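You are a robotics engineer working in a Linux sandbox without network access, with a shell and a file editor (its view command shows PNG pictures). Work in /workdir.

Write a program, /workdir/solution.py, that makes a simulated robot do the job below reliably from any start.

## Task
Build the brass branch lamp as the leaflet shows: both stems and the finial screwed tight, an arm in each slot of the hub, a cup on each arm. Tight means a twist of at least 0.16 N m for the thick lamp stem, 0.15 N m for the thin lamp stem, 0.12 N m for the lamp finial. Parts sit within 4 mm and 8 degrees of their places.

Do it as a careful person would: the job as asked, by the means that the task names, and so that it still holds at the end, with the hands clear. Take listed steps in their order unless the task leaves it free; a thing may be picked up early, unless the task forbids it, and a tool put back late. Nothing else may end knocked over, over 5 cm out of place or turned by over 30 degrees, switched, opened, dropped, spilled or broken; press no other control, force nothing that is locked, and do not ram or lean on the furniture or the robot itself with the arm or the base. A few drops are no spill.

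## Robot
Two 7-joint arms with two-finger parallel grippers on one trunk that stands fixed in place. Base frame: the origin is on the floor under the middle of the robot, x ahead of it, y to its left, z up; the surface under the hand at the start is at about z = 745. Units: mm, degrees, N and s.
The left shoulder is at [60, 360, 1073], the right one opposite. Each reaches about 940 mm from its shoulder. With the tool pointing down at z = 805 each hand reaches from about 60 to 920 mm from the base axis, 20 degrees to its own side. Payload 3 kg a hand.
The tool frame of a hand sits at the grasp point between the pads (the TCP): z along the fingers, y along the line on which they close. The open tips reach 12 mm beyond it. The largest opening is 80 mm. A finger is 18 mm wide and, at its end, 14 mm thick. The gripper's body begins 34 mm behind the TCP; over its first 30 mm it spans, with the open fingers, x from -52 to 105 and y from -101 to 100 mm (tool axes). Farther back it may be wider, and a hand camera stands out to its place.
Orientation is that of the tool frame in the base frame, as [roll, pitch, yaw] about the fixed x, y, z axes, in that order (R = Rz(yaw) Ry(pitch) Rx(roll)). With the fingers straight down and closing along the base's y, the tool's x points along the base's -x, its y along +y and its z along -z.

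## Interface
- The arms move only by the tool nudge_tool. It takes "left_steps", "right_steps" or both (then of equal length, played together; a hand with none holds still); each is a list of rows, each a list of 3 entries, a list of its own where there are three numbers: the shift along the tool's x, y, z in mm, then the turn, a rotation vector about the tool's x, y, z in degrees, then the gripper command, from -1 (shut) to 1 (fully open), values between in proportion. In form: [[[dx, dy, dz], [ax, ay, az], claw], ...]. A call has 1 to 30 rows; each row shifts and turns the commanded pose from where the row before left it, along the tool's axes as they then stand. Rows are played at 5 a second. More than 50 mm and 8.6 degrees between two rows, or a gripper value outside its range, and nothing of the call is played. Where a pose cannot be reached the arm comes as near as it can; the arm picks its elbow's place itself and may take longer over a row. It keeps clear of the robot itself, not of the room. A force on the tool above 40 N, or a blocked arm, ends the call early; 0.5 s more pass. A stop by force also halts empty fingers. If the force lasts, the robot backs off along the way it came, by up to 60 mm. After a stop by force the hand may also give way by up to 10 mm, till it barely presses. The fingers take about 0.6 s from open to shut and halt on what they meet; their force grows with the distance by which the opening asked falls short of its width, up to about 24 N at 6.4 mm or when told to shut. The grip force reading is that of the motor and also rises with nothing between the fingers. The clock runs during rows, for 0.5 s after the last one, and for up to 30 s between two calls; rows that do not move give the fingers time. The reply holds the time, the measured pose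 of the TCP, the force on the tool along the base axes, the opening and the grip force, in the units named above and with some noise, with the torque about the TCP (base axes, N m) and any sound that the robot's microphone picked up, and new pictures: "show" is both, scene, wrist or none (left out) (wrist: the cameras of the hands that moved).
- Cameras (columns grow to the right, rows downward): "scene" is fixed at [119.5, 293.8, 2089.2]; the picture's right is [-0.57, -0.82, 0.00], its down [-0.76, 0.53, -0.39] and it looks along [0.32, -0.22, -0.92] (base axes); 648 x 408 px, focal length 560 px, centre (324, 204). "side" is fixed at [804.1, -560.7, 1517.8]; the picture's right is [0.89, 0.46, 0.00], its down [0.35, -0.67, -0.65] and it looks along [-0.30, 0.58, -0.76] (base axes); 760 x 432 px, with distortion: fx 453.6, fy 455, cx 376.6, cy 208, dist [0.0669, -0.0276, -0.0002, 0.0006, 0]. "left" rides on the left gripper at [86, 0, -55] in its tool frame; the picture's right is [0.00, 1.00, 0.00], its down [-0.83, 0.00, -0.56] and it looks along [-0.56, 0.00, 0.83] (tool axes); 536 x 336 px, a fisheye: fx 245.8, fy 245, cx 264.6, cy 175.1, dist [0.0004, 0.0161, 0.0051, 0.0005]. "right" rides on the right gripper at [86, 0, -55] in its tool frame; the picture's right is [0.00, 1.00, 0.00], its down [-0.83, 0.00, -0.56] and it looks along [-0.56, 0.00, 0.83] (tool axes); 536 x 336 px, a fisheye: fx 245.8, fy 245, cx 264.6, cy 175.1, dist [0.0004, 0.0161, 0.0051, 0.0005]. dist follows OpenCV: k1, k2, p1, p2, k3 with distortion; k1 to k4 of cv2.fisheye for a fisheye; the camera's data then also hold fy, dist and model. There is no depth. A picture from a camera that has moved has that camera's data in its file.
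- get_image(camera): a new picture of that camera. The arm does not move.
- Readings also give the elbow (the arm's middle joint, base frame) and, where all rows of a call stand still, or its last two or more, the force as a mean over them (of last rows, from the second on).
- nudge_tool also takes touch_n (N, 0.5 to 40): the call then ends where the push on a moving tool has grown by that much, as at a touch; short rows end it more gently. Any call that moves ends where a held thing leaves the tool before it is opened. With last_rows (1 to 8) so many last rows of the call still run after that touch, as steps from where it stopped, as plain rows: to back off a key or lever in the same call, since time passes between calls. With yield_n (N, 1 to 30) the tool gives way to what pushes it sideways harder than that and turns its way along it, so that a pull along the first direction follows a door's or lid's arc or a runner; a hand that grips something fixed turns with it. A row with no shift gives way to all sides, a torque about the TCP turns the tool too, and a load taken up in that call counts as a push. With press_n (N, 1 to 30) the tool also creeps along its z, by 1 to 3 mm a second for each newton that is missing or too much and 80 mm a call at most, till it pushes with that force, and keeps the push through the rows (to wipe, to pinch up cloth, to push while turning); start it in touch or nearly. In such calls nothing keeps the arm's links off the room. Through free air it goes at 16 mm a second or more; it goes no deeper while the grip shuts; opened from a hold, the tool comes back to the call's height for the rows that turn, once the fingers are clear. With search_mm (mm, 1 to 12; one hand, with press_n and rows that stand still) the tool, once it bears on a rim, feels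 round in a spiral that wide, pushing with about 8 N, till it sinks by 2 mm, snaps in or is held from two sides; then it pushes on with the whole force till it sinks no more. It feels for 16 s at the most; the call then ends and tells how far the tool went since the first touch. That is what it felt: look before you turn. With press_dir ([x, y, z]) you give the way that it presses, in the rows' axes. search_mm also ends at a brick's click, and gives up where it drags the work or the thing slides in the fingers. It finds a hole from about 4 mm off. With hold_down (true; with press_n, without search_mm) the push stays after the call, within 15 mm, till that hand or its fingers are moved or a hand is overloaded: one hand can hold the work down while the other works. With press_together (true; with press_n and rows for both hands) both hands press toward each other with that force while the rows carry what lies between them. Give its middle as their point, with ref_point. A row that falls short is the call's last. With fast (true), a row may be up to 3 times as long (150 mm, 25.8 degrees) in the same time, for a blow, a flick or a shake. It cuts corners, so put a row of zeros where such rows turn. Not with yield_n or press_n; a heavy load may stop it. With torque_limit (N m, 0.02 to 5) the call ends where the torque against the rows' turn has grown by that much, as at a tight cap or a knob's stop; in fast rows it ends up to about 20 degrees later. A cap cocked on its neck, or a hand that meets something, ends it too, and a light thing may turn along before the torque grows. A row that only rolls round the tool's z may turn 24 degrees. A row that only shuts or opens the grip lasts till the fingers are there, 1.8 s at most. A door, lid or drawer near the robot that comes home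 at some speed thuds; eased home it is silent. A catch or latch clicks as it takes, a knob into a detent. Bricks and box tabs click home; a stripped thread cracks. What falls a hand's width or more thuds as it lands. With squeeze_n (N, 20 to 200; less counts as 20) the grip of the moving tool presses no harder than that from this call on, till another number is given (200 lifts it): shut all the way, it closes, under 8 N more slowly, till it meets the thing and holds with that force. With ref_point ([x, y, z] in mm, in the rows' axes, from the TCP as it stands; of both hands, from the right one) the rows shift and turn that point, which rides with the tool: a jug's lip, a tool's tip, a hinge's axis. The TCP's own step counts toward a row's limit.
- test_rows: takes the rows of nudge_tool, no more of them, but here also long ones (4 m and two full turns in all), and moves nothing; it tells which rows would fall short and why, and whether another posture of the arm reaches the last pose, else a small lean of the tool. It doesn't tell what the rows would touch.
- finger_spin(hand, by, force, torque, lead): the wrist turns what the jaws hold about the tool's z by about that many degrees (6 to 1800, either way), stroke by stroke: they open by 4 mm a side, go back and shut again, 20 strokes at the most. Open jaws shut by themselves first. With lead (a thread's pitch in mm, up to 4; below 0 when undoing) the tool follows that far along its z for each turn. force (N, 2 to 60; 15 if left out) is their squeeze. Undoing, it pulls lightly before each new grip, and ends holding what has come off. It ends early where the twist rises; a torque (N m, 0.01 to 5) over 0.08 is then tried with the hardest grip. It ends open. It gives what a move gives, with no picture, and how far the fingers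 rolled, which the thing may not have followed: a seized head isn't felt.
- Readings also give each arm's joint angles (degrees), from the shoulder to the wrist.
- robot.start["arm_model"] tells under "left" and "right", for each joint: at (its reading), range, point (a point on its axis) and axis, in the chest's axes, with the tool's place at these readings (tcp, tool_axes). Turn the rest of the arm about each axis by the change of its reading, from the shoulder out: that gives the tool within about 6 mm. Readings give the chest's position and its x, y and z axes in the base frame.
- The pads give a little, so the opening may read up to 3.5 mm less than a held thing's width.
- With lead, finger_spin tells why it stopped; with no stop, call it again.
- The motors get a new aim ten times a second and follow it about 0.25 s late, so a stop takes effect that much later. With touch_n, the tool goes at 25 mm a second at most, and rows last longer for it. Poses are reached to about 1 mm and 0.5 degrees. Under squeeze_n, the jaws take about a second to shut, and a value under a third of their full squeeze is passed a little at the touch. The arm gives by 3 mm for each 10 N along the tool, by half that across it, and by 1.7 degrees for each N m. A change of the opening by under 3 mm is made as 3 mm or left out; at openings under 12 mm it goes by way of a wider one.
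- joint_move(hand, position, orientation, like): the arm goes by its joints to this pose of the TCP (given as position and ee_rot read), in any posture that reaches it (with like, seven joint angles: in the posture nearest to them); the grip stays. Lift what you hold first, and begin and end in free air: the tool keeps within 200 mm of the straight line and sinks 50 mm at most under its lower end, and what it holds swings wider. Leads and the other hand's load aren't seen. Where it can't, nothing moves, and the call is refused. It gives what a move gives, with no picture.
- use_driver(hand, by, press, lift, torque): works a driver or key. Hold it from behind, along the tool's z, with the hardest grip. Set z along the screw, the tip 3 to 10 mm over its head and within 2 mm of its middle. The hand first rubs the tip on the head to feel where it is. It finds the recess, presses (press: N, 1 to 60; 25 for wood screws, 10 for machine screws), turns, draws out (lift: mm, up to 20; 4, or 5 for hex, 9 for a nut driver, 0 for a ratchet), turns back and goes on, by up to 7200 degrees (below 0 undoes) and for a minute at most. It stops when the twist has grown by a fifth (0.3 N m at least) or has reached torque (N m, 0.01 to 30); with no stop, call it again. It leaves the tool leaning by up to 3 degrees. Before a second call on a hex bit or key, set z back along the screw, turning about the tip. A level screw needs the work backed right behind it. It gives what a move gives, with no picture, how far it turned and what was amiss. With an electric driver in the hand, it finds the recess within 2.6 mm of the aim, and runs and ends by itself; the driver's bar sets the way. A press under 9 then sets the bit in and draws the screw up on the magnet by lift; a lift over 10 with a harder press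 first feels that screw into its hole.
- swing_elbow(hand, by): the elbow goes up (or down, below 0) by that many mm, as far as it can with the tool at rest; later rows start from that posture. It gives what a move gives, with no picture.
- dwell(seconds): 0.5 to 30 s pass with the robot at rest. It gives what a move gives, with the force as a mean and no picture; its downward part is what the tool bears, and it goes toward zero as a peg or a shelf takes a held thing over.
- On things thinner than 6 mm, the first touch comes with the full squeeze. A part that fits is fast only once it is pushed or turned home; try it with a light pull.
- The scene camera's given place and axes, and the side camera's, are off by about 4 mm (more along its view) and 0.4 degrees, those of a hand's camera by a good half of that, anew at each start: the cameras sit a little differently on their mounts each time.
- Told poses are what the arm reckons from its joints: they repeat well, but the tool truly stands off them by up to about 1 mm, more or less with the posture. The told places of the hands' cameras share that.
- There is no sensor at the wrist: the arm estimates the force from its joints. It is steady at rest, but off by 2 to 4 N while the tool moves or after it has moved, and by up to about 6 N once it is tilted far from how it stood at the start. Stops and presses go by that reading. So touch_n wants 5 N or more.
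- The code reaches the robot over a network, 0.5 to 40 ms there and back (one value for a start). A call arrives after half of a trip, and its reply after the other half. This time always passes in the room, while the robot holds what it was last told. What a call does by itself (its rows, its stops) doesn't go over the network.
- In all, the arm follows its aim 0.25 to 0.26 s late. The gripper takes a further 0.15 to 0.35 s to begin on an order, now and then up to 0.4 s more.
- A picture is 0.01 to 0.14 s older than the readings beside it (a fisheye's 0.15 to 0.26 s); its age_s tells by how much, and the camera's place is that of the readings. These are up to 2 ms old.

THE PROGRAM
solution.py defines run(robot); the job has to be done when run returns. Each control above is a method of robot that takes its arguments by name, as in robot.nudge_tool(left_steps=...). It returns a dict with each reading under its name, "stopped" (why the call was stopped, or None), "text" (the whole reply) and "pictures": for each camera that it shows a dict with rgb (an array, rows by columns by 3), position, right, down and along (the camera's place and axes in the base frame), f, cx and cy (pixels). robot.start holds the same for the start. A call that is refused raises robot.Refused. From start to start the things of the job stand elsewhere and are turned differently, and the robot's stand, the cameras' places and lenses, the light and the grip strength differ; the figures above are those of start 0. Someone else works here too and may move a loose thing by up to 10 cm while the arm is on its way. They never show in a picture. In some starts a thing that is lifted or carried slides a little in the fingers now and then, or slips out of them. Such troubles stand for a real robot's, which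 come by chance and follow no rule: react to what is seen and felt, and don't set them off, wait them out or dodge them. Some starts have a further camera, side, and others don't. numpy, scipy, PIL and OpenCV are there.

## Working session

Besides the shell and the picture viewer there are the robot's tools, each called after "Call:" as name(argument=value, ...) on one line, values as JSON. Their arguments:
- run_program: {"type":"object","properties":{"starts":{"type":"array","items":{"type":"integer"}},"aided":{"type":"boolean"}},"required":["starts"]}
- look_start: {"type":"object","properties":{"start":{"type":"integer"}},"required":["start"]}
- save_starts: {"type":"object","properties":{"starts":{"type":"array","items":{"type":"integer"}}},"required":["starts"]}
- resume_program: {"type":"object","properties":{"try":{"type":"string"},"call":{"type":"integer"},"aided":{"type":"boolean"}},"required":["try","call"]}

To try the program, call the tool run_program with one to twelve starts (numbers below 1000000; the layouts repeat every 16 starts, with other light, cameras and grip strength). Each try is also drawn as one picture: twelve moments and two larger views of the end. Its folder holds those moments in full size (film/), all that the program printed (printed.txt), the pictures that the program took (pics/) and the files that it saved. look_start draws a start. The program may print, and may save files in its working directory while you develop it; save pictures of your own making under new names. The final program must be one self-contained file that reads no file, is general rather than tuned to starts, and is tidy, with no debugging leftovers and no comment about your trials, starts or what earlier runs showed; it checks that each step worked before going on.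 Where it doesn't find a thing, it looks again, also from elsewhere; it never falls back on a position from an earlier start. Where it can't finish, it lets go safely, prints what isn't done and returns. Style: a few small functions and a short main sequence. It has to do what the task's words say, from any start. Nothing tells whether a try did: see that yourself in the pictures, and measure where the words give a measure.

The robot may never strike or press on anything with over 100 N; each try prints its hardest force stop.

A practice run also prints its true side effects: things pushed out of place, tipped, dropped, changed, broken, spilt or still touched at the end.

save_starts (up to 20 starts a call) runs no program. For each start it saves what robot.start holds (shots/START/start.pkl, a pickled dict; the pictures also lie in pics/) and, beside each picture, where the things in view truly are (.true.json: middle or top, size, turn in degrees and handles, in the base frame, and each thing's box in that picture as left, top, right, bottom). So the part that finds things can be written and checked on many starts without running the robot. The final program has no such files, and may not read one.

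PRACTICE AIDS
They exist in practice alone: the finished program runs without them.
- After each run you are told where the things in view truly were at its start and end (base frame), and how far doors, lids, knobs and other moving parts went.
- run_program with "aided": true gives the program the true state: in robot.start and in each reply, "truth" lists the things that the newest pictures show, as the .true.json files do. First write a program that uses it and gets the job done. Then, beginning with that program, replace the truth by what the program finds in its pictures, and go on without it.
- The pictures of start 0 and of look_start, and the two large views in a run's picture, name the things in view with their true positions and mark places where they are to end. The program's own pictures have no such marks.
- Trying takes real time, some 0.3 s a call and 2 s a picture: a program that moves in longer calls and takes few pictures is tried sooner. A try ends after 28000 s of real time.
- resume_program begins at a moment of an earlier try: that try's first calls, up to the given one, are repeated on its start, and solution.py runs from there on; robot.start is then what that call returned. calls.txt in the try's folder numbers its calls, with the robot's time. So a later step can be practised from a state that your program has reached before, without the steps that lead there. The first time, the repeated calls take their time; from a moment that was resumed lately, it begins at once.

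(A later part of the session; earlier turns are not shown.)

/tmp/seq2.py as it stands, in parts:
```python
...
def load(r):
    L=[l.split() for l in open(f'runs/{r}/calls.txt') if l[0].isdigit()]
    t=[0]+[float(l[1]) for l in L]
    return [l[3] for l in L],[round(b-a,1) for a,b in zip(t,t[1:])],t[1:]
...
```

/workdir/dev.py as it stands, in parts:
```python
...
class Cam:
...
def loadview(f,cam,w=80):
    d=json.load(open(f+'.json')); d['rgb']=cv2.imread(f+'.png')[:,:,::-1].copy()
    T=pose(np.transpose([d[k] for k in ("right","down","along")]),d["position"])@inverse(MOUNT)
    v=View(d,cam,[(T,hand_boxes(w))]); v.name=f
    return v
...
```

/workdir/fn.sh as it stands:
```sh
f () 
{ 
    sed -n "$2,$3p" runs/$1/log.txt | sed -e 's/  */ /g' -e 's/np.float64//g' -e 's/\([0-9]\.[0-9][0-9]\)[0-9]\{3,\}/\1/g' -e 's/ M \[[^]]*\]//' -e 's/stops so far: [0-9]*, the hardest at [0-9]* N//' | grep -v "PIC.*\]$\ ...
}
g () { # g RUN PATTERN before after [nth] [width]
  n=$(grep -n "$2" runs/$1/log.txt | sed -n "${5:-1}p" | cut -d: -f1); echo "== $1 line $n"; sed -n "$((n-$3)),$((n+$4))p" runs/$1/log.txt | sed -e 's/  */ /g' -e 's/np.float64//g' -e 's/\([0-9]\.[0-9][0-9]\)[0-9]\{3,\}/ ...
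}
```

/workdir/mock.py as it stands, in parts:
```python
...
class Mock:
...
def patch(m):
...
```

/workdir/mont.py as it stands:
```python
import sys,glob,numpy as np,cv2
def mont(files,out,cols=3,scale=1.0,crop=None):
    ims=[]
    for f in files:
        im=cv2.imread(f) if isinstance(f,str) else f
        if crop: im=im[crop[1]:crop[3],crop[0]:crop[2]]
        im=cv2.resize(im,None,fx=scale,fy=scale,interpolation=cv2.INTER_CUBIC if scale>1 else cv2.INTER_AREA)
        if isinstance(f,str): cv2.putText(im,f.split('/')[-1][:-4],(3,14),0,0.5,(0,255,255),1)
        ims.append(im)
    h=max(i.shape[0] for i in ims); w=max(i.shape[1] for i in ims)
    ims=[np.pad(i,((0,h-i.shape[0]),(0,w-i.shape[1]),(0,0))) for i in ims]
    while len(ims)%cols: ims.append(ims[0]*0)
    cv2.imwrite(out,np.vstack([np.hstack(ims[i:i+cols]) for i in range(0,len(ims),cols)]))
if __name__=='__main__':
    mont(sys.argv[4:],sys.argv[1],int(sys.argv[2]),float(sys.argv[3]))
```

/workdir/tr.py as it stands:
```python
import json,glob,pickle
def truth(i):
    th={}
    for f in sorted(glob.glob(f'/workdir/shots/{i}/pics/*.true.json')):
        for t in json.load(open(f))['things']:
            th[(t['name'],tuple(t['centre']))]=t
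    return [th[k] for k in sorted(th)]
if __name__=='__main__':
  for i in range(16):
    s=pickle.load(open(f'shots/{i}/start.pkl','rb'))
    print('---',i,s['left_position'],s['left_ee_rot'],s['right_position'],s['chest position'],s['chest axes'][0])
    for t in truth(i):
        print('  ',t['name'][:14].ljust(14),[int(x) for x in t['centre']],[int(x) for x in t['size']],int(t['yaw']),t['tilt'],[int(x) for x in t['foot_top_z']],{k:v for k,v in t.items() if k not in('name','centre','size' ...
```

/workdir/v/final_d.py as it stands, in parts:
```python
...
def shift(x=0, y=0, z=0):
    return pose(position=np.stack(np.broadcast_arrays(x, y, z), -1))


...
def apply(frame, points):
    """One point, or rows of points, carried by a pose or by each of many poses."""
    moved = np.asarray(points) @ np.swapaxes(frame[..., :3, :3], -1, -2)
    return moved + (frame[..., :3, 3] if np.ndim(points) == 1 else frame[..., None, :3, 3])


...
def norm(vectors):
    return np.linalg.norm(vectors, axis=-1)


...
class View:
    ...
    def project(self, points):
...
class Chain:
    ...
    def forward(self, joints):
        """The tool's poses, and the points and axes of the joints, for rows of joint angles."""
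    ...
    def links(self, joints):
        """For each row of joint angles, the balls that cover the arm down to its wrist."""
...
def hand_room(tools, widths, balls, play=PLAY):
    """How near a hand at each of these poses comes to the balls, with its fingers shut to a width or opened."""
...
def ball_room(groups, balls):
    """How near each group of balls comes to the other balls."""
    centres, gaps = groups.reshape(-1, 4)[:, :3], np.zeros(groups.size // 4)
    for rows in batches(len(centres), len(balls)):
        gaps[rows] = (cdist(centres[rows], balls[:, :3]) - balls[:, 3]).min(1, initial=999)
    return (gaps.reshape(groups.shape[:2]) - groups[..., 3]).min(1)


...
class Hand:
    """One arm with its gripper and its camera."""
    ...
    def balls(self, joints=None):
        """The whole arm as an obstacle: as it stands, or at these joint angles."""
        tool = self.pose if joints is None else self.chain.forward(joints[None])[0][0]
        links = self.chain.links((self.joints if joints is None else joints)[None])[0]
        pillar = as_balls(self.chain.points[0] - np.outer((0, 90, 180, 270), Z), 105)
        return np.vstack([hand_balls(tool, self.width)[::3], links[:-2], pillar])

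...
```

Call:
resume_program(try="045_start181", call=231)

```text
start 181: the program ran to its end; ended at 746 s after 0 calls; force stops 1, the hardest at 40 N; side effects: samai board is still touched; samai arm is still touched; picture: runs/050_start181/film.png
truly, at the start (base frame, mm): slotted lamp hub middle [600.0, -84.0, 764.0], turned -139.0 degrees; lamp arm middle [428.0, 395.0, 755.0], turned -134.0 degrees; lamp arm middle [506.0, 277.0, 776.0], turned -90.0 degrees; lamp arm middle [561.0, 277.0, 776.0], turned -90.0 degrees; lamp arm middle [468.0, 168.0, 758.0], turned -114.0 degrees; lamp arm middle [671.0, 277.0, 776.0], turned -90.0 degrees; wick cup middle [433.0, -257.0, 766.0], turned -170.0 degrees; wick cup middle [625.0, -272.0, 766.0], turned 94.0 degrees; wick cup middle [420.0, -146.0, 766.0], turned 34.0 degrees; wick cup middle [504.0, -216.0, 766.0], turned -180.0 degrees; wick cup middle [628.0, -164.0, 766.0], turned 180.0 degrees; top dish middle [541.0, 409.0, 765.0], turned -90.0 degrees; thick lamp stem middle [510.0, -165.0, 770.0], turned 64.0 degrees; thin lamp stem middle [463.0, -35.0, 765.0], turned 142.0 degrees; lamp finial middle [481.0, -105.0, 765.0], turned -9.0 degrees; lamp foot middle [591.0, 79.0, 773.0], turned -90.0 degrees
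truly, at the end (base frame, mm): slotted lamp hub middle [591.0, 80.0, 856.0], turned 125.0 degrees; lamp arm middle [428.0, 395.0, 755.0], turned -134.0 degrees; lamp arm middle [506.0, 277.0, 776.0], turned -90.0 degrees; lamp arm middle [561.0, 277.0, 776.0], turned -90.0 degrees; lamp arm middle [470.0, 169.0, 759.0], turned -119.0 degrees; lamp arm middle [671.0, 277.0, 776.0], turned -90.0 degrees; wick cup middle [433.0, -257.0, 766.0], turned -170.0 degrees; wick cup middle [625.0, -272.0, 766.0], turned 94.0 degrees; wick cup middle [420.0, -146.0, 766.0], turned 34.0 degrees; wick cup middle [504.0, -216.0, 766.0], turned -180.0 degrees; wick cup middle [628.0, -164.0, 766.0], turned 180.0 degrees; top dish middle [592.0, 79.0, 941.0], turned -25.0 degrees; thick lamp stem middle [591.0, 79.0, 830.0], turned 50.0 degrees; thin lamp stem middle [591.0, 79.0, 914.0], turned -63.0 degrees; lamp finial middle [591.0, 79.0, 977.0], turned 38.0 degrees; green parts board middle [571.0, 79.0, 759.0], turned -90.0 degrees
['left_position: [466.1, 156.8, 766.2]', 'left_force: [-2.0, 1.5, 1.3]', 'left_grasp_force: 39.3', 'right_position: [488.0, -419.5, 1070.8]', 'right_force: [0.1, 0.4, -1.7]', 'right_grasp_force: 0.0', 'chest position: [-0.1, -0.1, 1073.2]', 'stops so far: 1, the hardest at 40 N', 'stopped in row 1 (left hand): the force on the tool passed its limit at 40 N (the readings are from after the stop); the commanded pose is now the measured one']
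```

Call:
resume_program(try="045_start188", call=318)

```text
start 188: the program ran to its end; ended at 868 s after 0 calls; force stops 1, the hardest at 40 N; side effects: samai arm is still touched; picture: runs/051_start188/film.png
truly, at the start (base frame, mm): slotted lamp hub middle [592.0, -41.0, 764.0], turned 166.0 degrees; lamp arm middle [459.0, 142.0, 758.0], turned -123.0 degrees; lamp arm middle [424.0, 320.0, 757.0], turned -25.0 degrees; lamp arm middle [561.0, 327.0, 776.0], turned -90.0 degrees; lamp arm middle [616.0, 327.0, 776.0], turned -90.0 degrees; lamp arm middle [690.0, 358.0, 767.0], turned -125.0 degrees; wick cup middle [540.0, -160.0, 766.0], turned 67.0 degrees; wick cup middle [417.0, -212.0, 766.0], turned -157.0 degrees; wick cup middle [667.0, -230.0, 766.0], turned 128.0 degrees; wick cup middle [499.0, -233.0, 766.0], turned 134.0 degrees; wick cup middle [630.0, -153.0, 766.0], turned -54.0 degrees; top dish middle [524.0, 452.0, 765.0], turned -154.0 degrees; thick lamp stem middle [475.0, 0.0, 770.0], turned 66.0 degrees; thin lamp stem middle [674.0, -64.0, 765.0], turned 12.0 degrees; lamp finial middle [444.0, -73.0, 765.0], turned 37.0 degrees; lamp foot middle [591.0, 129.0, 773.0], turned -90.0 degrees
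truly, at the end (base frame, mm): slotted lamp hub middle [591.0, 129.0, 856.0], turned -21.0 degrees; lamp arm middle [635.0, 93.0, 870.0], turned -39.0 degrees; lamp arm middle [423.0, 320.0, 757.0], turned -24.0 degrees; lamp arm middle [571.0, -70.0, 889.0], turned 90.0 degrees; lamp arm middle [638.0, 160.0, 870.0], turned 33.0 degrees; lamp arm middle [690.0, 358.0, 767.0], turned -125.0 degrees; wick cup middle [540.0, -160.0, 766.0], turned 67.0 degrees; wick cup middle [417.0, -212.0, 766.0], turned -157.0 degrees; wick cup middle [667.0, -230.0, 766.0], turned 128.0 degrees; wick cup middle [499.0, -233.0, 766.0], turned 134.0 degrees; wick cup middle [630.0, -153.0, 766.0], turned -54.0 degrees; top dish middle [590.0, 129.0, 941.0], turned -95.0 degrees; thick lamp stem middle [591.0, 129.0, 830.0], turned -91.0 degrees; thin lamp stem middle [591.0, 129.0, 914.0], turned 70.0 degrees; lamp finial middle [591.0, 129.0, 977.0], turned 88.0 degrees; lamp foot middle [591.0, 129.0, 773.0], turned -90.0 degrees
['left_position: [570.4, -63.0, 889.0]', 'left_force: [1.3, 1.5, 0.8]', 'left_grasp_force: 0.0', 'right_position: [570.9, -105.4, 892.1]', 'right_force: [0.6, -1.3, -2.6]', 'right_grasp_force: 21.0', 'chest position: [-0.0, 0.1, 1073.1]', 'stops so far: 1, the hardest at 40 N']
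```

Call:
resume_program(try="045_start188", call=317)

```text
start 188: the program ran to its end; ended at 867 s after 0 calls; force stops 1, the hardest at 40 N; side effects: samai arm is still touched; picture: runs/052_start188/film.png
truly, at the start (base frame, mm): slotted lamp hub middle [592.0, -41.0, 764.0], turned 166.0 degrees; lamp arm middle [459.0, 142.0, 758.0], turned -123.0 degrees; lamp arm middle [424.0, 320.0, 757.0], turned -25.0 degrees; lamp arm middle [561.0, 327.0, 776.0], turned -90.0 degrees; lamp arm middle [616.0, 327.0, 776.0], turned -90.0 degrees; lamp arm middle [690.0, 358.0, 767.0], turned -125.0 degrees; wick cup middle [540.0, -160.0, 766.0], turned 67.0 degrees; wick cup middle [417.0, -212.0, 766.0], turned -157.0 degrees; wick cup middle [667.0, -230.0, 766.0], turned 128.0 degrees; wick cup middle [499.0, -233.0, 766.0], turned 134.0 degrees; wick cup middle [630.0, -153.0, 766.0], turned -54.0 degrees; top dish middle [524.0, 452.0, 765.0], turned -154.0 degrees; thick lamp stem middle [475.0, 0.0, 770.0], turned 66.0 degrees; thin lamp stem middle [674.0, -64.0, 765.0], turned 12.0 degrees; lamp finial middle [444.0, -73.0, 765.0], turned 37.0 degrees; lamp foot middle [591.0, 129.0, 773.0], turned -90.0 degrees
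truly, at the end (base frame, mm): slotted lamp hub middle [591.0, 129.0, 856.0], turned -21.0 degrees; lamp arm middle [635.0, 93.0, 870.0], turned -39.0 degrees; lamp arm middle [423.0, 320.0, 757.0], turned -24.0 degrees; lamp arm middle [571.0, -70.0, 889.0], turned 90.0 degrees; lamp arm middle [638.0, 160.0, 870.0], turned 33.0 degrees; lamp arm middle [690.0, 358.0, 767.0], turned -125.0 degrees; wick cup middle [540.0, -160.0, 766.0], turned 67.0 degrees; wick cup middle [417.0, -212.0, 766.0], turned -157.0 degrees; wick cup middle [667.0, -230.0, 766.0], turned 128.0 degrees; wick cup middle [499.0, -233.0, 766.0], turned 134.0 degrees; wick cup middle [630.0, -153.0, 766.0], turned -54.0 degrees; top dish middle [590.0, 129.0, 941.0], turned -95.0 degrees; thick lamp stem middle [591.0, 129.0, 830.0], turned -91.0 degrees; thin lamp stem middle [591.0, 129.0, 914.0], turned 70.0 degrees; lamp finial middle [591.0, 129.0, 977.0], turned 88.0 degrees; lamp foot middle [591.0, 129.0, 773.0], turned -90.0 degrees
['left_position: [571.1, -61.6, 889.1]', 'left_force: [0.1, -0.1, 0.0]', 'left_grasp_force: 20.8', 'right_position: [571.2, -105.5, 892.1]', 'right_force: [2.1, -1.7, -2.6]', 'right_grasp_force: 21.0', 'chest position: [-0.0, 0.1, 1073.1]', 'stops so far: 1, the hardest at 40 N']
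```

```bash
cd /workdir && cp v/final_d.py solution.py && cat src/e_kin.py src/f_body.py; grep -n "would meet" runs/0[34]*/log.txt | sed 's/  */ /g' | sed 's/F \[.*q \[/q [/' | cut -c1-230; grep -c REFUSED runs/04*/log.txt | grep -v ":0"; sed -n 1,30p mock.py
```

```text
# ---------------------------------------------------------------- arms

class Chain:
    """The kinematics of one arm."""

    def __init__(self, start, name):
        model = start["arm_model"][name]
        chest = pose(np.transpose(start["chest axes"]), start["chest position"])
        axes = np.array(model["axis"]) @ chest[:3, :3].T
        self.axes = axes / norm(axes)[:, None]
        self.points = apply(chest, model["point"])
        self.cross = np.cross(np.eye(3), self.axes[:, None])
        self.at = np.array(model["at"])
        self.tool = chest @ pose(Rotation.from_matrix(np.transpose(model["tool_axes"])).as_matrix(), model["tcp"])
        self.spin = np.sign(self.axes[6] @ self.tool[:3, 2])   # the last joint's way for a clockwise roll
        self.low, self.high = np.transpose(model["range"]) + [[6], [-6]]
        self.low[[3, 5]] = 36, 4   # short of a stretched elbow and a straight wrist

    def forward(self, joints):
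        """The tool's poses, and the points and axes of the joints, for rows of joint angles."""
        angle = np.radians(joints - self.at)[..., None, None]
        turns = np.eye(3) + np.sin(angle) * self.cross + (1 - np.cos(angle)) * (self.cross @ self.cross)
        moves = pose(turns, self.points - (turns @ self.points[..., None])[..., 0])
        for i in range(1, 7):
            moves[:, i] = moves[:, i - 1] @ moves[:, i]
        points = apply(moves, self.points[:, None])[:, :, 0]
        return moves[:, 6] @ self.tool, points, (moves[..., :3, :3] @ self.axes[..., None])[..., 0]

    def solve(self, goals, seeds, rounds=8):
        """Joint angles near the seeds for the tool's poses, and how awkward they are: endlessly if out of reach."""
        joints, free = np.array(np.broadcast_to(seeds, (len(goals), 7)), float), [0, 1, 3, 4, 5]
        for _ in range(rounds):
            tool, points, axes = self.forward(joints)
            error = np.hstack([(goals - tool)[:, :3, 3] / 300, (goals - tool)[:, :3, 2]])
            slope = np.dstack([np.cross(axes, tool[:, None, :3, 3] - points) / 300, np.cross(axes, tool[:, None, :3, 2])])
            slope = slope[:, free]
            step = np.linalg.solve(slope @ np.swapaxes(slope, 1, 2) + 2e-3 * np.eye(5), slope @ error[..., None])[..., 0]
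            step = np.degrees(step) / np.maximum(1, np.abs(step).max(1, keepdims=True) / 0.7)
            joints[:, free] = np.clip(joints[:, free] + step, self.low[free], self.high[free])
        roll, middle = inverse(tool) @ goals, (self.low[6] + self.high[6]) / 2
        joints[:, 6] += self.spin * np.degrees(np.arctan2(roll[:, 1, 0], roll[:, 0, 0]))
        joints[:, 6] = middle + (joints[:, 6] - middle + 180) % 360 - 180
        spare = np.minimum(joints - self.low, self.high - joints)
        awkward = (np.clip(2 - spare / 12, 0, None) ** 2).sum(1) + np.abs(joints[:, 2]) / 60
        return joints, np.where((norm(error) < 0.004) & (spare[:, 6] > 0), awkward, np.inf)

    def reach(self, goals):
        """Like solve, with the elbow upright or, where that is awkward, swung to either side."""
        joints, awkward = self.solve(goals, [0, 20, 0, 110, 0, 60, 0], 11)
        for swing in (-30, 30):
            bad = np.flatnonzero(awkward > 0.6)
            other, cost = self.solve(goals[bad], [-swing / 2, 20, swing, 110, 0, 60, 0], 11)
            better = cost < awkward[bad]
            joints[bad[better]], awkward[bad[better]] = other[better], cost[better]
        return joints, awkward

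    def links(self, joints):
        """For each row of joint angles, the balls that cover the arm down to its wrist."""
        tool, points, axes = self.forward(joints)
        shoulder, elbow, wrist = points[:, 0], points[:, 3], points[:, 5]
        balls = [(shoulder + share * (points[:, 2] - shoulder), 80) for share in (0.3, 0.55, 0.8)]
        balls += [(elbow + side * axes[:, 3], 72) for side in (-50, 50)]
        backward, rightward = (axes[:, i] * np.sign(self.axes[i] @ way) for i, way in ((4, -X), (5, -Y)))
        balls += [(wrist + back * backward + side * rightward, 64)   # the forearm bends to the right of the wrist
                  for back, side in ((340, 0), (280, 0), (220, 0), (170, 40), (115, 62), (60, 75), (0, 80), (0, 40), (0, -10))]
        balls += [(apply(tool, -back * Z), 60) for back in (250, 195)]
        return np.stack([as_balls(*ball) for ball in balls], 1)


# ---------------------------------------------------------------- the room that a hand takes

BODY = np.array([[(-30, 30), (-102, 102), (-150, -34)],     # palm
                 [(-52, 0), (-18, 18), (-85, -45)],         # plug
                 [(65, 105), (-22, 22), (-78, -34)],        # camera
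                 [(0, 85), (-12, 12), (-105, -60)],         # its bracket
                 [(-45, 45), (-45, 45), (-262, -90)]])      # wrist
FINGER = np.array([[(-9, 9), (0, 16), (-7, 12)], [(-10, 10), (6, 23), (-16, -7)], [(-10, 10), (6, 27), (-34, -16)]])
BODY_SKIN, FINGER_SKIN = skin([box(*b) for b in BODY], 13), skin([box(*b) for b in FINGER], 3.5)
BODY_CORNERS, FINGER_CORNERS = (np.vstack([box(*b) for b in boxes]) for boxes in (BODY, FINGER))
PLAY = 7   # how far each finger opens beyond what it is to take


def as_balls(points, radius=0):
    return np.concatenate([points, np.full(points.shape[:-1] + (1,), radius)], -1)


def finger_points(width, points=FINGER_SKIN):
    one = points + width / 2 * Y
    return np.vstack([one, one * [1, -1, 1]])


def hand_boxes(width):
    """The boxes that hide things from a camera, a little larger than the hand."""
    one = FINGER + width / 2 * Y[:, None]
    return np.sort(np.vstack([BODY, one, one * [[1], [-1], [1]]])) + (-1.5, 1.5)


def hand_balls(tool, *widths):
    """Balls that cover a hand with its fingers at these openings."""
    fingers = np.vstack([finger_points(width) for width in widths])
    return np.vstack([as_balls(apply(tool, BODY_SKIN)), as_balls(apply(tool, fingers))])


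def batches(count, size):
    """Slices of so many rows of that size, short enough to save memory."""
    step = 1 + 100_000 // (1 + size)
    return [slice(first, first + step) for first in range(0, count, step)]


def hand_room(tools, widths, balls, play=PLAY):
    """How near a hand at each of these poses comes to the balls, with its fingers shut to a width or opened."""
    frames, centres = np.float32(inverse(tools)[:, :3]), np.float32([*balls[:, :3].T, np.ones(len(balls))])
    halves, nearest = np.float32(np.broadcast_to(widths, len(tools))[:, None] / 2), np.zeros(len(tools))
    for rows in batches(len(tools), len(balls)):
        x, y, z = np.swapaxes(frames[rows] @ centres, 0, 1)
        beside = np.abs(y) - halves[rows]
        beside -= np.clip(beside - 10, 0, play)
        room = np.full(x.shape, 99 + balls[:, 3], np.float32)
        for boxes, offsets in ((BODY, (x, y, z)), (FINGER, (x, beside, z))):
            for limits in boxes.tolist():
                outside = [np.maximum(low - along, along - high) for along, (low, high) in zip(offsets, limits)]
                np.minimum(room, np.maximum(np.maximum(*outside[:2]), outside[2]), out=room)
        nearest[rows] = (room - np.float32(balls[:, 3])).min(1, initial=99)
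    return nearest


def ball_room(groups, balls):
    """How near each group of balls comes to the other balls."""
    centres, gaps = groups.reshape(-1, 4)[:, :3], np.zeros(groups.size // 4)
    for rows in batches(len(centres), len(balls)):
        gaps[rows] = (cdist(centres[rows], balls[:, :3]) - balls[:, 3]).min(1, initial=999)
    return (gaps.reshape(groups.shape[:2]) - groups[..., 3]).min(1)
runs/038_start124/log.txt:496: #235 r t710.8 [565.7 -52.8 968.4] [180.0, 20.2, 120.1] q [ 17 17 20 114 -31 57 115] right hand out of reach, approached as far as the arm can: row 11 (row 11: the arm would meet the other arm; short 
runs/041_start156/log.txt:956: #453 r t1070.3 [558.1 -54.6 989.3] [-179.3, 20.5, 123.6] q [-14 21 55 114 -42 65 119] right hand out of reach, approached as far as the arm can: row 6 (row 6: the arm would meet the other arm; short 
runs/041_start156/log.txt:957: #454 r t1071.0 [558.1 -54.6 989.4] [-179.3, 20.5, 123.6] q [-14 21 55 114 -42 65 119] right hand out of reach, approached as far as the arm can: row 1 (row 1: the arm would meet the other arm; short 
runs/044_start179/log.txt:835: #409 l t1016.2 [365.5 193.7 959.4] [-134.7, -48.1, 32.4] q [ 51 4 -1 139 -38 91 -57] left hand out of reach, approached as far as the arm can: row 10 (row 10: the arm would meet the other arm; short 
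runs/046_start191/log.txt:1300: #610 l t1333.5 [589. 144.5 994.8] [164.5, 10.2, 137.1] q [ -2 4 25 130 -24 34 0] left hand out of reach, approached as far as the arm can: row 2 (row 2: the arm would meet the other arm; short by 8.
runs/041_start140/log.txt:1
runs/041_start151/log.txt:3
runs/041_start155/log.txt:1
runs/041_start156/log.txt:2
runs/041_start167/log.txt:1
runs/044_start167/log.txt:1
runs/044_start168/log.txt:2
runs/044_start175/log.txt:2
runs/044_start179/log.txt:2
runs/046_start191/log.txt:3
"""kinematic mock: vision replaced by truth + noise"""
import sys,os
os.environ['LOGNAME_']=os.environ.get('MLOG','/workdir/v/mock.log')
import dev
from dev import *
dev.time=type('T',(),{'sleep':staticmethod(lambda s:None),'time':staticmethod(time.time)})
rng=np.random.default_rng(0)
SH={s.name:s for s in KIT}
class TP:
    def __init__(s,shape,T): s.shape=shape; s.T=T; s.by={}; s.fixed=False
def layout(n):
    res=pickle.load(open('/workdir/v/res.pkl','rb')); n%=16
    tr=truth(n); bd=[(671,79),(671,79),(671,129),(571,79),(571,79),(571,79),(621,29),(671,79),(621,29),(671,-21),(571,29),(671,29),(571,129),(621,129),(571,79),(621,29)][n]
    if n in res: parts=[TP(SH[k],T) for k,T in res[n][1]]
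    else:
        parts=[TP(FOOT,shift(bd[0]+20,bd[1],BOARD))]
        ref=[(k,T) for r in res.values() for k,T in r[1]]
        for t in tr:
            ks=[s for s in KIT if s.name.split()[0] in t['name'].replace('lamp ','').split() and s is not FOOT]
            if not ks: continue
            sh=ks[0]
            if t['tilt']<5 and sh is not ARM: T=turn(Z,t['yaw'])
            elif sh is ARM: T=turn(Z,t['yaw'])@(ARM.rests[0] if t['tilt']<5 else ARM.rests[1] if t['tilt']<20 else ARM.rests[2+len(parts)%2])
            else: T=turn(Z,t['yaw'])@sh.rests[1]
            c=apply(T,sh.middle); T=shift(*(np.array(t['centre'])-c))@T
            if not(sh is ARM and t['tilt']<5): T=shift(z=BOARD-apply(T,sh.cloud)[:,2].min())@T
            parts.append(TP(sh,T))
    return np.array(bd,float),parts
class Mock:
    class Refused(Exception): pass
```

```bash
cd /workdir && cat > t32.py <<'EOF'
import mock,dev
from mock import *
m=Mock(15); patch(m)
L,R=Hand(m,'left'),Hand(m,'right'); L.other,R.other=R,L
qr=np.array([30,47,2,63,-2,70,-148.]); R.width=42.5
for q in ([-3,3,25,130,-23,35,-5],[-2,4,25,130,-24,34,0],[0,6,26.5,129,-26,32,10],[2,9,28,128,-28,28,27],[4.4,12.2,30,126.6,-31.4,24.8,44.3]):
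    q=np.array(q,float); a=L.chain.links(q[None])[0]; b=R.chain.links(qr[None])[0]
    d=cdist(a[:,:3],b[:,:3])-a[:,3:]-b[:,3]; i,j=np.unravel_index(d.argmin(),d.shape)
    tool=L.chain.forward(q[None])[0]
    print(tool[0,:3,3].round(),'links %.1f'%d.min(),i,j,'hand-vs-R %.1f'%hand_room(tool,80,R.balls(qr))[0],'links-vs-R %.1f'%ball_room(a[None],R.balls(qr))[0])
EOF
python3 t32.py; cat > solution.py <<'EOF'
def run(robot):
    print([l for l in robot.start["text"].split("\n") if "stop" in l or "position" in l or "_force" in l])
EOF
```

```text
[ 593.  163. 1004.] links 52.9 15 13 hand-vs-R 41.9 links-vs-R 52.9
[591. 152. 997.] links 46.6 15 13 hand-vs-R 38.8 links-vs-R 46.6
[585. 112. 992.] links 29.6 15 13 hand-vs-R 32.4 links-vs-R 29.6
[578.  67. 982.] links 20.2 15 13 hand-vs-R 22.7 links-vs-R 20.2
[562.  15. 974.] links 23.8 15 13 hand-vs-R 26.0 links-vs-R 23.8
```

Call:
resume_program(try="045_start188", call=260)

```text
start 188: the program ran to its end; ended at 755 s after 0 calls; force stops 1, the hardest at 40 N; side effects: samai arm is still touched; picture: runs/053_start188/film.png
truly, at the start (base frame, mm): slotted lamp hub middle [592.0, -41.0, 764.0], turned 166.0 degrees; lamp arm middle [459.0, 142.0, 758.0], turned -123.0 degrees; lamp arm middle [424.0, 320.0, 757.0], turned -25.0 degrees; lamp arm middle [561.0, 327.0, 776.0], turned -90.0 degrees; lamp arm middle [616.0, 327.0, 776.0], turned -90.0 degrees; lamp arm middle [690.0, 358.0, 767.0], turned -125.0 degrees; wick cup middle [540.0, -160.0, 766.0], turned 67.0 degrees; wick cup middle [417.0, -212.0, 766.0], turned -157.0 degrees; wick cup middle [667.0, -230.0, 766.0], turned 128.0 degrees; wick cup middle [499.0, -233.0, 766.0], turned 134.0 degrees; wick cup middle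 [630.0, -153.0, 766.0], turned -54.0 degrees; top dish middle [524.0, 452.0, 765.0], turned -154.0 degrees; thick lamp stem middle [475.0, 0.0, 770.0], turned 66.0 degrees; thin lamp stem middle [674.0, -64.0, 765.0], turned 12.0 degrees; lamp finial middle [444.0, -73.0, 765.0], turned 37.0 degrees; lamp foot middle [591.0, 129.0, 773.0], turned -90.0 degrees
truly, at the end (base frame, mm): slotted lamp hub middle [591.0, 129.0, 856.0], turned -21.0 degrees; lamp arm middle [460.0, 143.0, 758.0], turned -123.0 degrees; lamp arm middle [423.0, 320.0, 757.0], turned -24.0 degrees; lamp arm middle [561.0, 327.0, 776.0], turned -90.0 degrees; lamp arm middle [638.0, 160.0, 870.0], turned 33.0 degrees; lamp arm middle [690.0, 358.0, 767.0], turned -125.0 degrees; wick cup middle [540.0, -160.0, 766.0], turned 67.0 degrees; wick cup middle [417.0, -212.0, 766.0], turned -157.0 degrees; wick cup middle [667.0, -230.0, 766.0], turned 128.0 degrees; wick cup middle [499.0, -233.0, 766.0], turned 134.0 degrees; wick cup middle [630.0, -153.0, 766.0], turned -54.0 degrees; top dish middle [590.0, 129.0, 941.0], turned -95.0 degrees; thick lamp stem middle [591.0, 129.0, 830.0], turned -91.0 degrees; thin lamp stem middle [591.0, 129.0, 914.0], turned 70.0 degrees; lamp finial middle [591.0, 129.0, 977.0], turned 88.0 degrees; green parts board middle [571.0, 129.0, 759.0], turned -90.0 degrees
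['left_position: [497.6, 161.9, 765.3]', 'left_force: [0.4, -1.1, 1.2]', 'left_grasp_force: 20.8', 'right_position: [487.6, -419.6, 1070.6]', 'right_force: [2.6, -1.0, -2.4]', 'right_grasp_force: 0.0', 'chest position: [-0.0, 0.1, 1073.1]', 'stops so far: 1, the hardest at 40 N']
```

Call:
resume_program(try="045_start188", call=259)

```text
start 188: the program ran to its end; ended at 754 s after 0 calls; force stops 1, the hardest at 40 N; side effects: none; picture: runs/054_start188/film.png
truly, at the start (base frame, mm): slotted lamp hub middle [592.0, -41.0, 764.0], turned 166.0 degrees; lamp arm middle [459.0, 142.0, 758.0], turned -123.0 degrees; lamp arm middle [424.0, 320.0, 757.0], turned -25.0 degrees; lamp arm middle [561.0, 327.0, 776.0], turned -90.0 degrees; lamp arm middle [616.0, 327.0, 776.0], turned -90.0 degrees; lamp arm middle [690.0, 358.0, 767.0], turned -125.0 degrees; wick cup middle [540.0, -160.0, 766.0], turned 67.0 degrees; wick cup middle [417.0, -212.0, 766.0], turned -157.0 degrees; wick cup middle [667.0, -230.0, 766.0], turned 128.0 degrees; wick cup middle [499.0, -233.0, 766.0], turned 134.0 degrees; wick cup middle [630.0, -153.0, 766.0], turned -54.0 degrees; top dish middle [524.0, 452.0, 765.0], turned -154.0 degrees; thick lamp stem middle [475.0, 0.0, 770.0], turned 66.0 degrees; thin lamp stem middle [674.0, -64.0, 765.0], turned 12.0 degrees; lamp finial middle [444.0, -73.0, 765.0], turned 37.0 degrees; lamp foot middle [591.0, 129.0, 773.0], turned -90.0 degrees
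truly, at the end (base frame, mm): slotted lamp hub middle [591.0, 129.0, 856.0], turned -21.0 degrees; lamp arm middle [459.0, 142.0, 758.0], turned -123.0 degrees; lamp arm middle [423.0, 320.0, 757.0], turned -24.0 degrees; lamp arm middle [561.0, 327.0, 776.0], turned -90.0 degrees; lamp arm middle [638.0, 160.0, 870.0], turned 33.0 degrees; lamp arm middle [690.0, 358.0, 767.0], turned -125.0 degrees; wick cup middle [540.0, -160.0, 766.0], turned 67.0 degrees; wick cup middle [417.0, -212.0, 766.0], turned -157.0 degrees; wick cup middle [667.0, -230.0, 766.0], turned 128.0 degrees; wick cup middle [499.0, -233.0, 766.0], turned 134.0 degrees; wick cup middle [630.0, -153.0, 766.0], turned -54.0 degrees; top dish middle [590.0, 129.0, 941.0], turned -95.0 degrees; thick lamp stem middle [591.0, 129.0, 830.0], turned -91.0 degrees; thin lamp stem middle [591.0, 129.0, 914.0], turned 70.0 degrees; lamp finial middle [591.0, 129.0, 977.0], turned 88.0 degrees; green parts board middle [571.0, 129.0, 759.0], turned -90.0 degrees
['left_position: [497.6, 161.8, 765.3]', 'left_force: [0.6, -0.7, 1.5]', 'left_grasp_force: 0.0', 'right_position: [487.6, -419.8, 1070.7]', 'right_force: [2.7, -1.1, -2.6]', 'right_grasp_force: 0.1', 'chest position: [-0.0, 0.1, 1073.1]', 'stops so far: 1, the hardest at 40 N', 'stopped in row 9 (left hand): the force on the tool passed its limit at 40 N (the readings are from after the stop); the commanded pose is now the measured one']
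```

```bash
cd /workdir && . ./fn.sh; f 046_start188 544 561 200
```

```text
pick arm left hold 18 cost 27.2 [458.5 140.7 758.5] yaw -123.4 tilt 90.0
 #254 r t738.1 [ 486.7 -420.5 1070.6] [179.9, 0.2, -101.1] F [ 1.9 -0.7 -2.5] w 80.0 0.0 q [ -8 -20 0 140 0 60 -87] 
 #255 l t741.5 [496.8 291.1 935.4] [-180.0, 0.0, 146.6] F [ 1.1 -1.2 1.2] w 17.9 0.0 q [-20 -6 29 147 5 38 -28] 
 #256 l t743.2 [496.9 161.1 825.7] [-179.9, -0.2, 146.7] F [0.5 1. 1.3] w 17.9 0.0 q [ -8 19 29 140 -22 25 7] 
 see support 0.71 moved ((0.60), (0.51))
 arm [459. 140.9 758.8] yaw -122.9 tilt 89.9
 #258 l t745.2 [497.1 161.5 789.8] [179.7, -0.1, 146.8] F [0.2 0.2 1.5] w 24.1 0.0 q [ -3 24 23 139 -28 21 12] 
 #259 l t748.0 [498.1 161.5 765.6] [179.8, 0.0, 146.8] F [ 1.2 -0.6 2.5] w 24.1 0.0 q [ -2 28 21 137 -33 19 15] stopped in row 9 (left hand): the force on the tool changed by as much 
 short 1.8 low True
 #260 l t749.3 [498.1 161.6 765.5] [179.8, 0.0, 146.8] F [ 1.1 -0.5 2.1] w 9.2 20.9 q [ -2 28 21 137 -33 19 15] 
 width 9.2 nominal 9.5
 #261 l t750.4 [497.9 162.2 800.7] [179.7, 0.0, 146.9] F [ 1.1 -0.4 -1.5] w 9.2 21.0 q [ -6 23 26 139 -28 22 11] 
 hold arm support 0.87 227 change [-0.1 -0.7 -0.4] [-1.4 -1. 0. ]
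 arm [459.2 142.4 793.9] yaw -123.1 tilt 89.9
```

```bash
cd /workdir && cp v/final_d.py solution.py && ls runs/046_start191/pics | sed -n '190,200p'; grep -n "^board" runs/046_start191/log.txt; for r in 044_start175 044_start167; do . ./fn.sh; g $r "short [0-9][0-9]\.[0-9] low" 7 0 1 170; done; grep -n "short [0-9][0-9]\.[0-9] low\|short [5-9]\.[0-9] low" runs/0[34]*/log.txt
```

```text
328_left.png
329_left.json
329_left.png
330_right.json
330_right.png
333_left.json
333_left.png
336_left.json
336_left.png
337_right.json
337_right.png
54:board [621.3  28.9]
694:board [621.3  28.9]
1349:board [621.3  28.9]
== 044_start175 line 1038
 #481 l t1130.8 [683.7 297.5 826.5] [-179.5, -4.0, 97.8] F [0.4 2.6 0.3] w 79.9 0.1 q [ 6 34 1 108 -6 39 -71] 
 #482 l PIC 143
 see support 0.88 moved ((0.43), (0.11))
 arm [687.8 290.7 758.6] yaw 106.9 tilt 90.0
 #483 l t1133.1 [681.8 299.5 791. ] [-179.3, -4.3, 97.9] F [ 0.7 -0.2 0.7] w 30.9 0.1 q [ 6 38 0 108 -7 36 -70] 
 #484 l t1134.6 [682.1 299.3 785.3] [-179.2, -4.3, 97.9] F [-0.3 1.6 -1.3] w 30.9 0.0 q [ 6 39 0 108 -7 36 -70] stopped in row 5 (left hand): the force on the tool change
 #485 l t1135.6 [681.8 299.5 785.3] [-179.3, -4.3, 97.9] F [1. 1.7 0.6] w 30.9 0.0 q [ 6 39 0 108 -7 36 -70] stopped in row 3 (left hand): the force on the tool changed b
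 short 20.4 low True
== 044_start167 line 
runs/038_start119/log.txt:981:  short 7.4 low True
runs/039_start130/log.txt:1976:  short 8.1 low False
runs/039_start130/log.txt:2112:  short 20.0 low False
runs/039_start134/log.txt:1944:  short 30.2 low False
runs/039_start138/log.txt:992:  short 29.1 low False
runs/039_start138/log.txt:1112:  short 24.4 low False
runs/039_start138/log.txt:1693:  short 14.5 low False
runs/044_start167/log.txt:1037:  short 7.0 low True
runs/044_start175/log.txt:1038:  short 20.4 low True
runs/046_start191/log.txt:653:  short 20.4 low Truesed: invalid option -- '7'
Usage: sed [OPTION]... {script-only-if-no-other-script} [input-file]...

  -n, --quiet, --silent
                 suppress automatic printing of pattern space
      --debug
                 annotate program execution
  -e script, --expression=script
                 add the script to the commands to be executed
  -f script-file, --file=script-file
                 add the contents of script-file to the commands to be executed
  --follow-symlinks
                 follow symlinks when processing in place
  -i[SUFFIX], --in-place[=SUFFIX]
                 edit files in place (makes backup if SUFFIX supplied)
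  -l N, --line-length=N
                 specify the desired line-wrap length for the 'l' command
  --posix
                 disable all GNU extensions.
  -E, -r, --regexp-extended
                 use extended regular expressions in the script
                 (for portability use POSIX -E).
  -s, --separate
                 consider files as separate rather than as a single,
                 continuous long stream.
      --sandbox
                 operate in sandbox mode (disable e/r/w commands).
  -u, --unbuffered
                 load minimal amounts of data from the input files and flush
                 the output buffers more often
  -z, --null-data
                 separate lines by NUL characters
      --help     display this help and exit
      --version  output version information and exit

If no -e, --expression, -f, or --file option is given, then the first
non-option argument is taken as the sed script to interpret.  All
remaining arguments are names of input files; if no input files are
specified, then the standard input is read.

GNU sed home page: <https://www.gnu.org/software/sed/>.
General help using GNU software: <https://www.gnu.org/gethelp/>.
```

```bash
cd /workdir && ls runs/046_start191/pics | grep "^30"; cat runs/046_start191/pics/302_left.json | head -c 700; echo; grep -n "def \|^class " src/c_vision.py; sed -n 1,45p src/c_vision.py; tail -12 dev.py
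```

```text
300_right.json
300_right.png
303_right.json
303_right.png
306_left.json
306_left.png
307_right.json
307_right.png

14:def distance_to(boxes, eye, rays):
24:class View:
27:    def __init__(self, picture, hand, solids=()):
51:    def frame(self):
54:    def project(self, points):
63:def sample(layers, pixels):
67:def rim(view, shape, place):
88:def find_edges(view, pixels, normals, reach, dark):
108:def measure(view, shape, place, reach):
124:def change_slopes(slopes, points, frame):
130:def changed(change):
134:def fit(shape, guess, views, doubt, pivot=None, start=np.zeros(6), reaches=(8, 6, 5, 4, 3, 3)):
149:def locate(shape, guess, views, doubt, pivot=None, starts=24):


# ---------------------------------------------------------------- pictures

MOUNT = pose(np.transpose([[0, 1, 0], [-0.829, 0, -0.559], [-0.559, 0, 0.829]]), [86, 0, -55])
BRASS_COLOUR = np.array([0.76, 0.6, 0.25])
BRASS, DARK = 3, 4   # a view's layers after red, green and blue
FAR = 2000

# A fitted pose, the share of the outline that matches, and by how many the matching points outnumber the others.
Fit = namedtuple("Fit", "pose support merit")


def distance_to(boxes, eye, rays):
    """How far the rays of an eye go till they meet one of the boxes, other than its own housing."""
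    rays, distance = np.float32(np.moveaxis(rays @ eye[:3, :3].T, -1, 0)), FAR
    for limits in np.float32(boxes - eye[:3, 3:]):
        ends = limits.T[..., None, None] / rays
        near, far = ends.min(0).max(0), ends.max(0).min(0)
        distance = np.minimum(distance, np.where((15 < near) & (near < far), near, FAR))
    return np.float32(distance)


class View:
    """One picture of a hand's camera; solids are the poses and boxes of the hands, which hide what lies behind them."""

    def __init__(self, picture, hand, solids=()):
        self.hand = hand
        self.told = pose(np.transpose([picture[k] for k in ("right", "down", "along")]), picture["position"])
        self.focal = np.array([picture["f"], picture["fy"]])
        self.centre = np.array([picture["cx"], picture["cy"]])
        self.bend = np.r_[picture["dist"][3::-1], 1]
        rgb = cv2.GaussianBlur(picture["rgb"].astype(np.float32), (0, 0), 0.5)
        red, green, blue = cv2.split(rgb + 3)
        brass = 0.5 + (np.minimum(0.58 * green, 0.8 * green - 0.21 * red) - blue) / green / 0.2
        glare = np.min([(green - 215) / 25, (green - blue - 12) / 12, (15 - np.abs(green - red)) / 8 + 1], 0)
        dark = 2 - 3 * red / cv2.morphologyEx(red, cv2.MORPH_CLOSE, np.ones((21, 21)))
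        self.layers = np.dstack([rgb, np.clip(np.maximum(brass, glare), 0, 1), np.clip(dark, 0, 1)])
        spots = (np.dstack(np.indices(green.shape)[::-1]) - self.centre) / self.focal
        self.depth = np.float32(FAR * (norm(spots) < 1.12))
        self.depth[[0, 1, -2, -1]] = self.depth[:, [0, 1, -2, -1]] = 0
        angles = norm(spots[::2, ::2])[..., None] + 1e-6
        bent = angles / np.polyval(self.bend, np.minimum(angles, 1.1) ** 2)
        rays = np.dstack([spots[::2, ::2] / angles * np.sin(bent), np.cos(bent)])
        for place, boxes in solids:
        im=np.pad(im,((1000,1000),(1000,1000),(0,0)))[c[1]+1000-h:c[1]+1000+h,c[0]+1000-h:c[0]+1000+h]
    return im
def dataset(s):
    cams={'left':Cam(),'right':Cam()}
    vs={n:[loadview(f[:-4],cams[n]) for f in sorted(glob.glob(f'runs/010_start{s}/pics/0*_{n}.png'))[1:9]] for n in cams}
    b=[float(x) for x in open(f'runs/010_start{s}/printed.txt').readline().split()[-2:]]
    return cams,vs,np.array(b)
def tmatch(s,k,c):
    k=k.split()[0]
    ts=[t for t in truth(s%16) if k in t['name'].replace('lamp ','').split()]
    if not ts: return None
    return min(ts,key=lambda t:norm(np.array(t['centre'])-c))cat: runs/046_start191/pics/302_left.json: No such file or directory
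```

```bash
cd /workdir && grep -n "def " dev.py; cat > t33.py <<'EOF'
from dev import *
fs=sorted(glob.glob('runs/046_start191/pics/*_left.png'))
board=np.array([621.3,28.9]); ims=[]
cand=[]
for f in fs:
    j=json.load(open(f[:-4]+'.json')); p=np.array(j['position'])
    cand.append((norm(p-(690,280,800)),f,p))
cand.sort(key=lambda c:c[0])
for d,f,p in cand[:4]:
    print(f,p)
    v=loadview(f[:-4],Cam()); im=cv2.imread(f); S=3
    im=cv2.resize(im,None,fx=S,fy=S,interpolation=cv2.INTER_CUBIC)
    for T in RACK:
        c=apply(shift(*board,BOARD)@T,np.array([(-11,-16,20),(11,-16,20),(11,16,20),(-11,16,20.)]))
        px=v.project(c); px=px[0] if isinstance(px,tuple) else px
        cv2.polylines(im,[np.int32((px+.5)*S)],True,(255,0,255),1)
    px=v.project(np.array([[685,280,765.]])); px=(px[0] if isinstance(px,tuple) else px)[0]*S
    im=np.pad(im,((600,600),(600,600),(0,0)))[int(px[1])+600-230:int(px[1])+600+230,int(px[0])+600-320:int(px[0])+600+320]
    ims.append(im)
cv2.imwrite('v/blocks.png',np.vstack([np.hstack(ims[:2]),np.hstack(ims[2:])]))
EOF
python3 t33.py
```

```text
2:def source(last='z'):
10:    def __init__(s,e=None): s.camera_error=np.eye(4) if e is None else changed(np.array(e))
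11:def loadview(f,cam,w=80):
16:def draw(v,items,s=3,roi=None,reach=3):
27:def dataset(s):
32:def tmatch(s,k,c):
runs/046_start191/pics/499_left.png [619.2 296.2 855.5]
runs/046_start191/pics/494_left.png [620.4 293.4 882.2]
runs/046_start191/pics/328_left.png [722.2 262.7 917. ]
runs/046_start191/pics/329_left.png [722.2 262.6 917. ]
```

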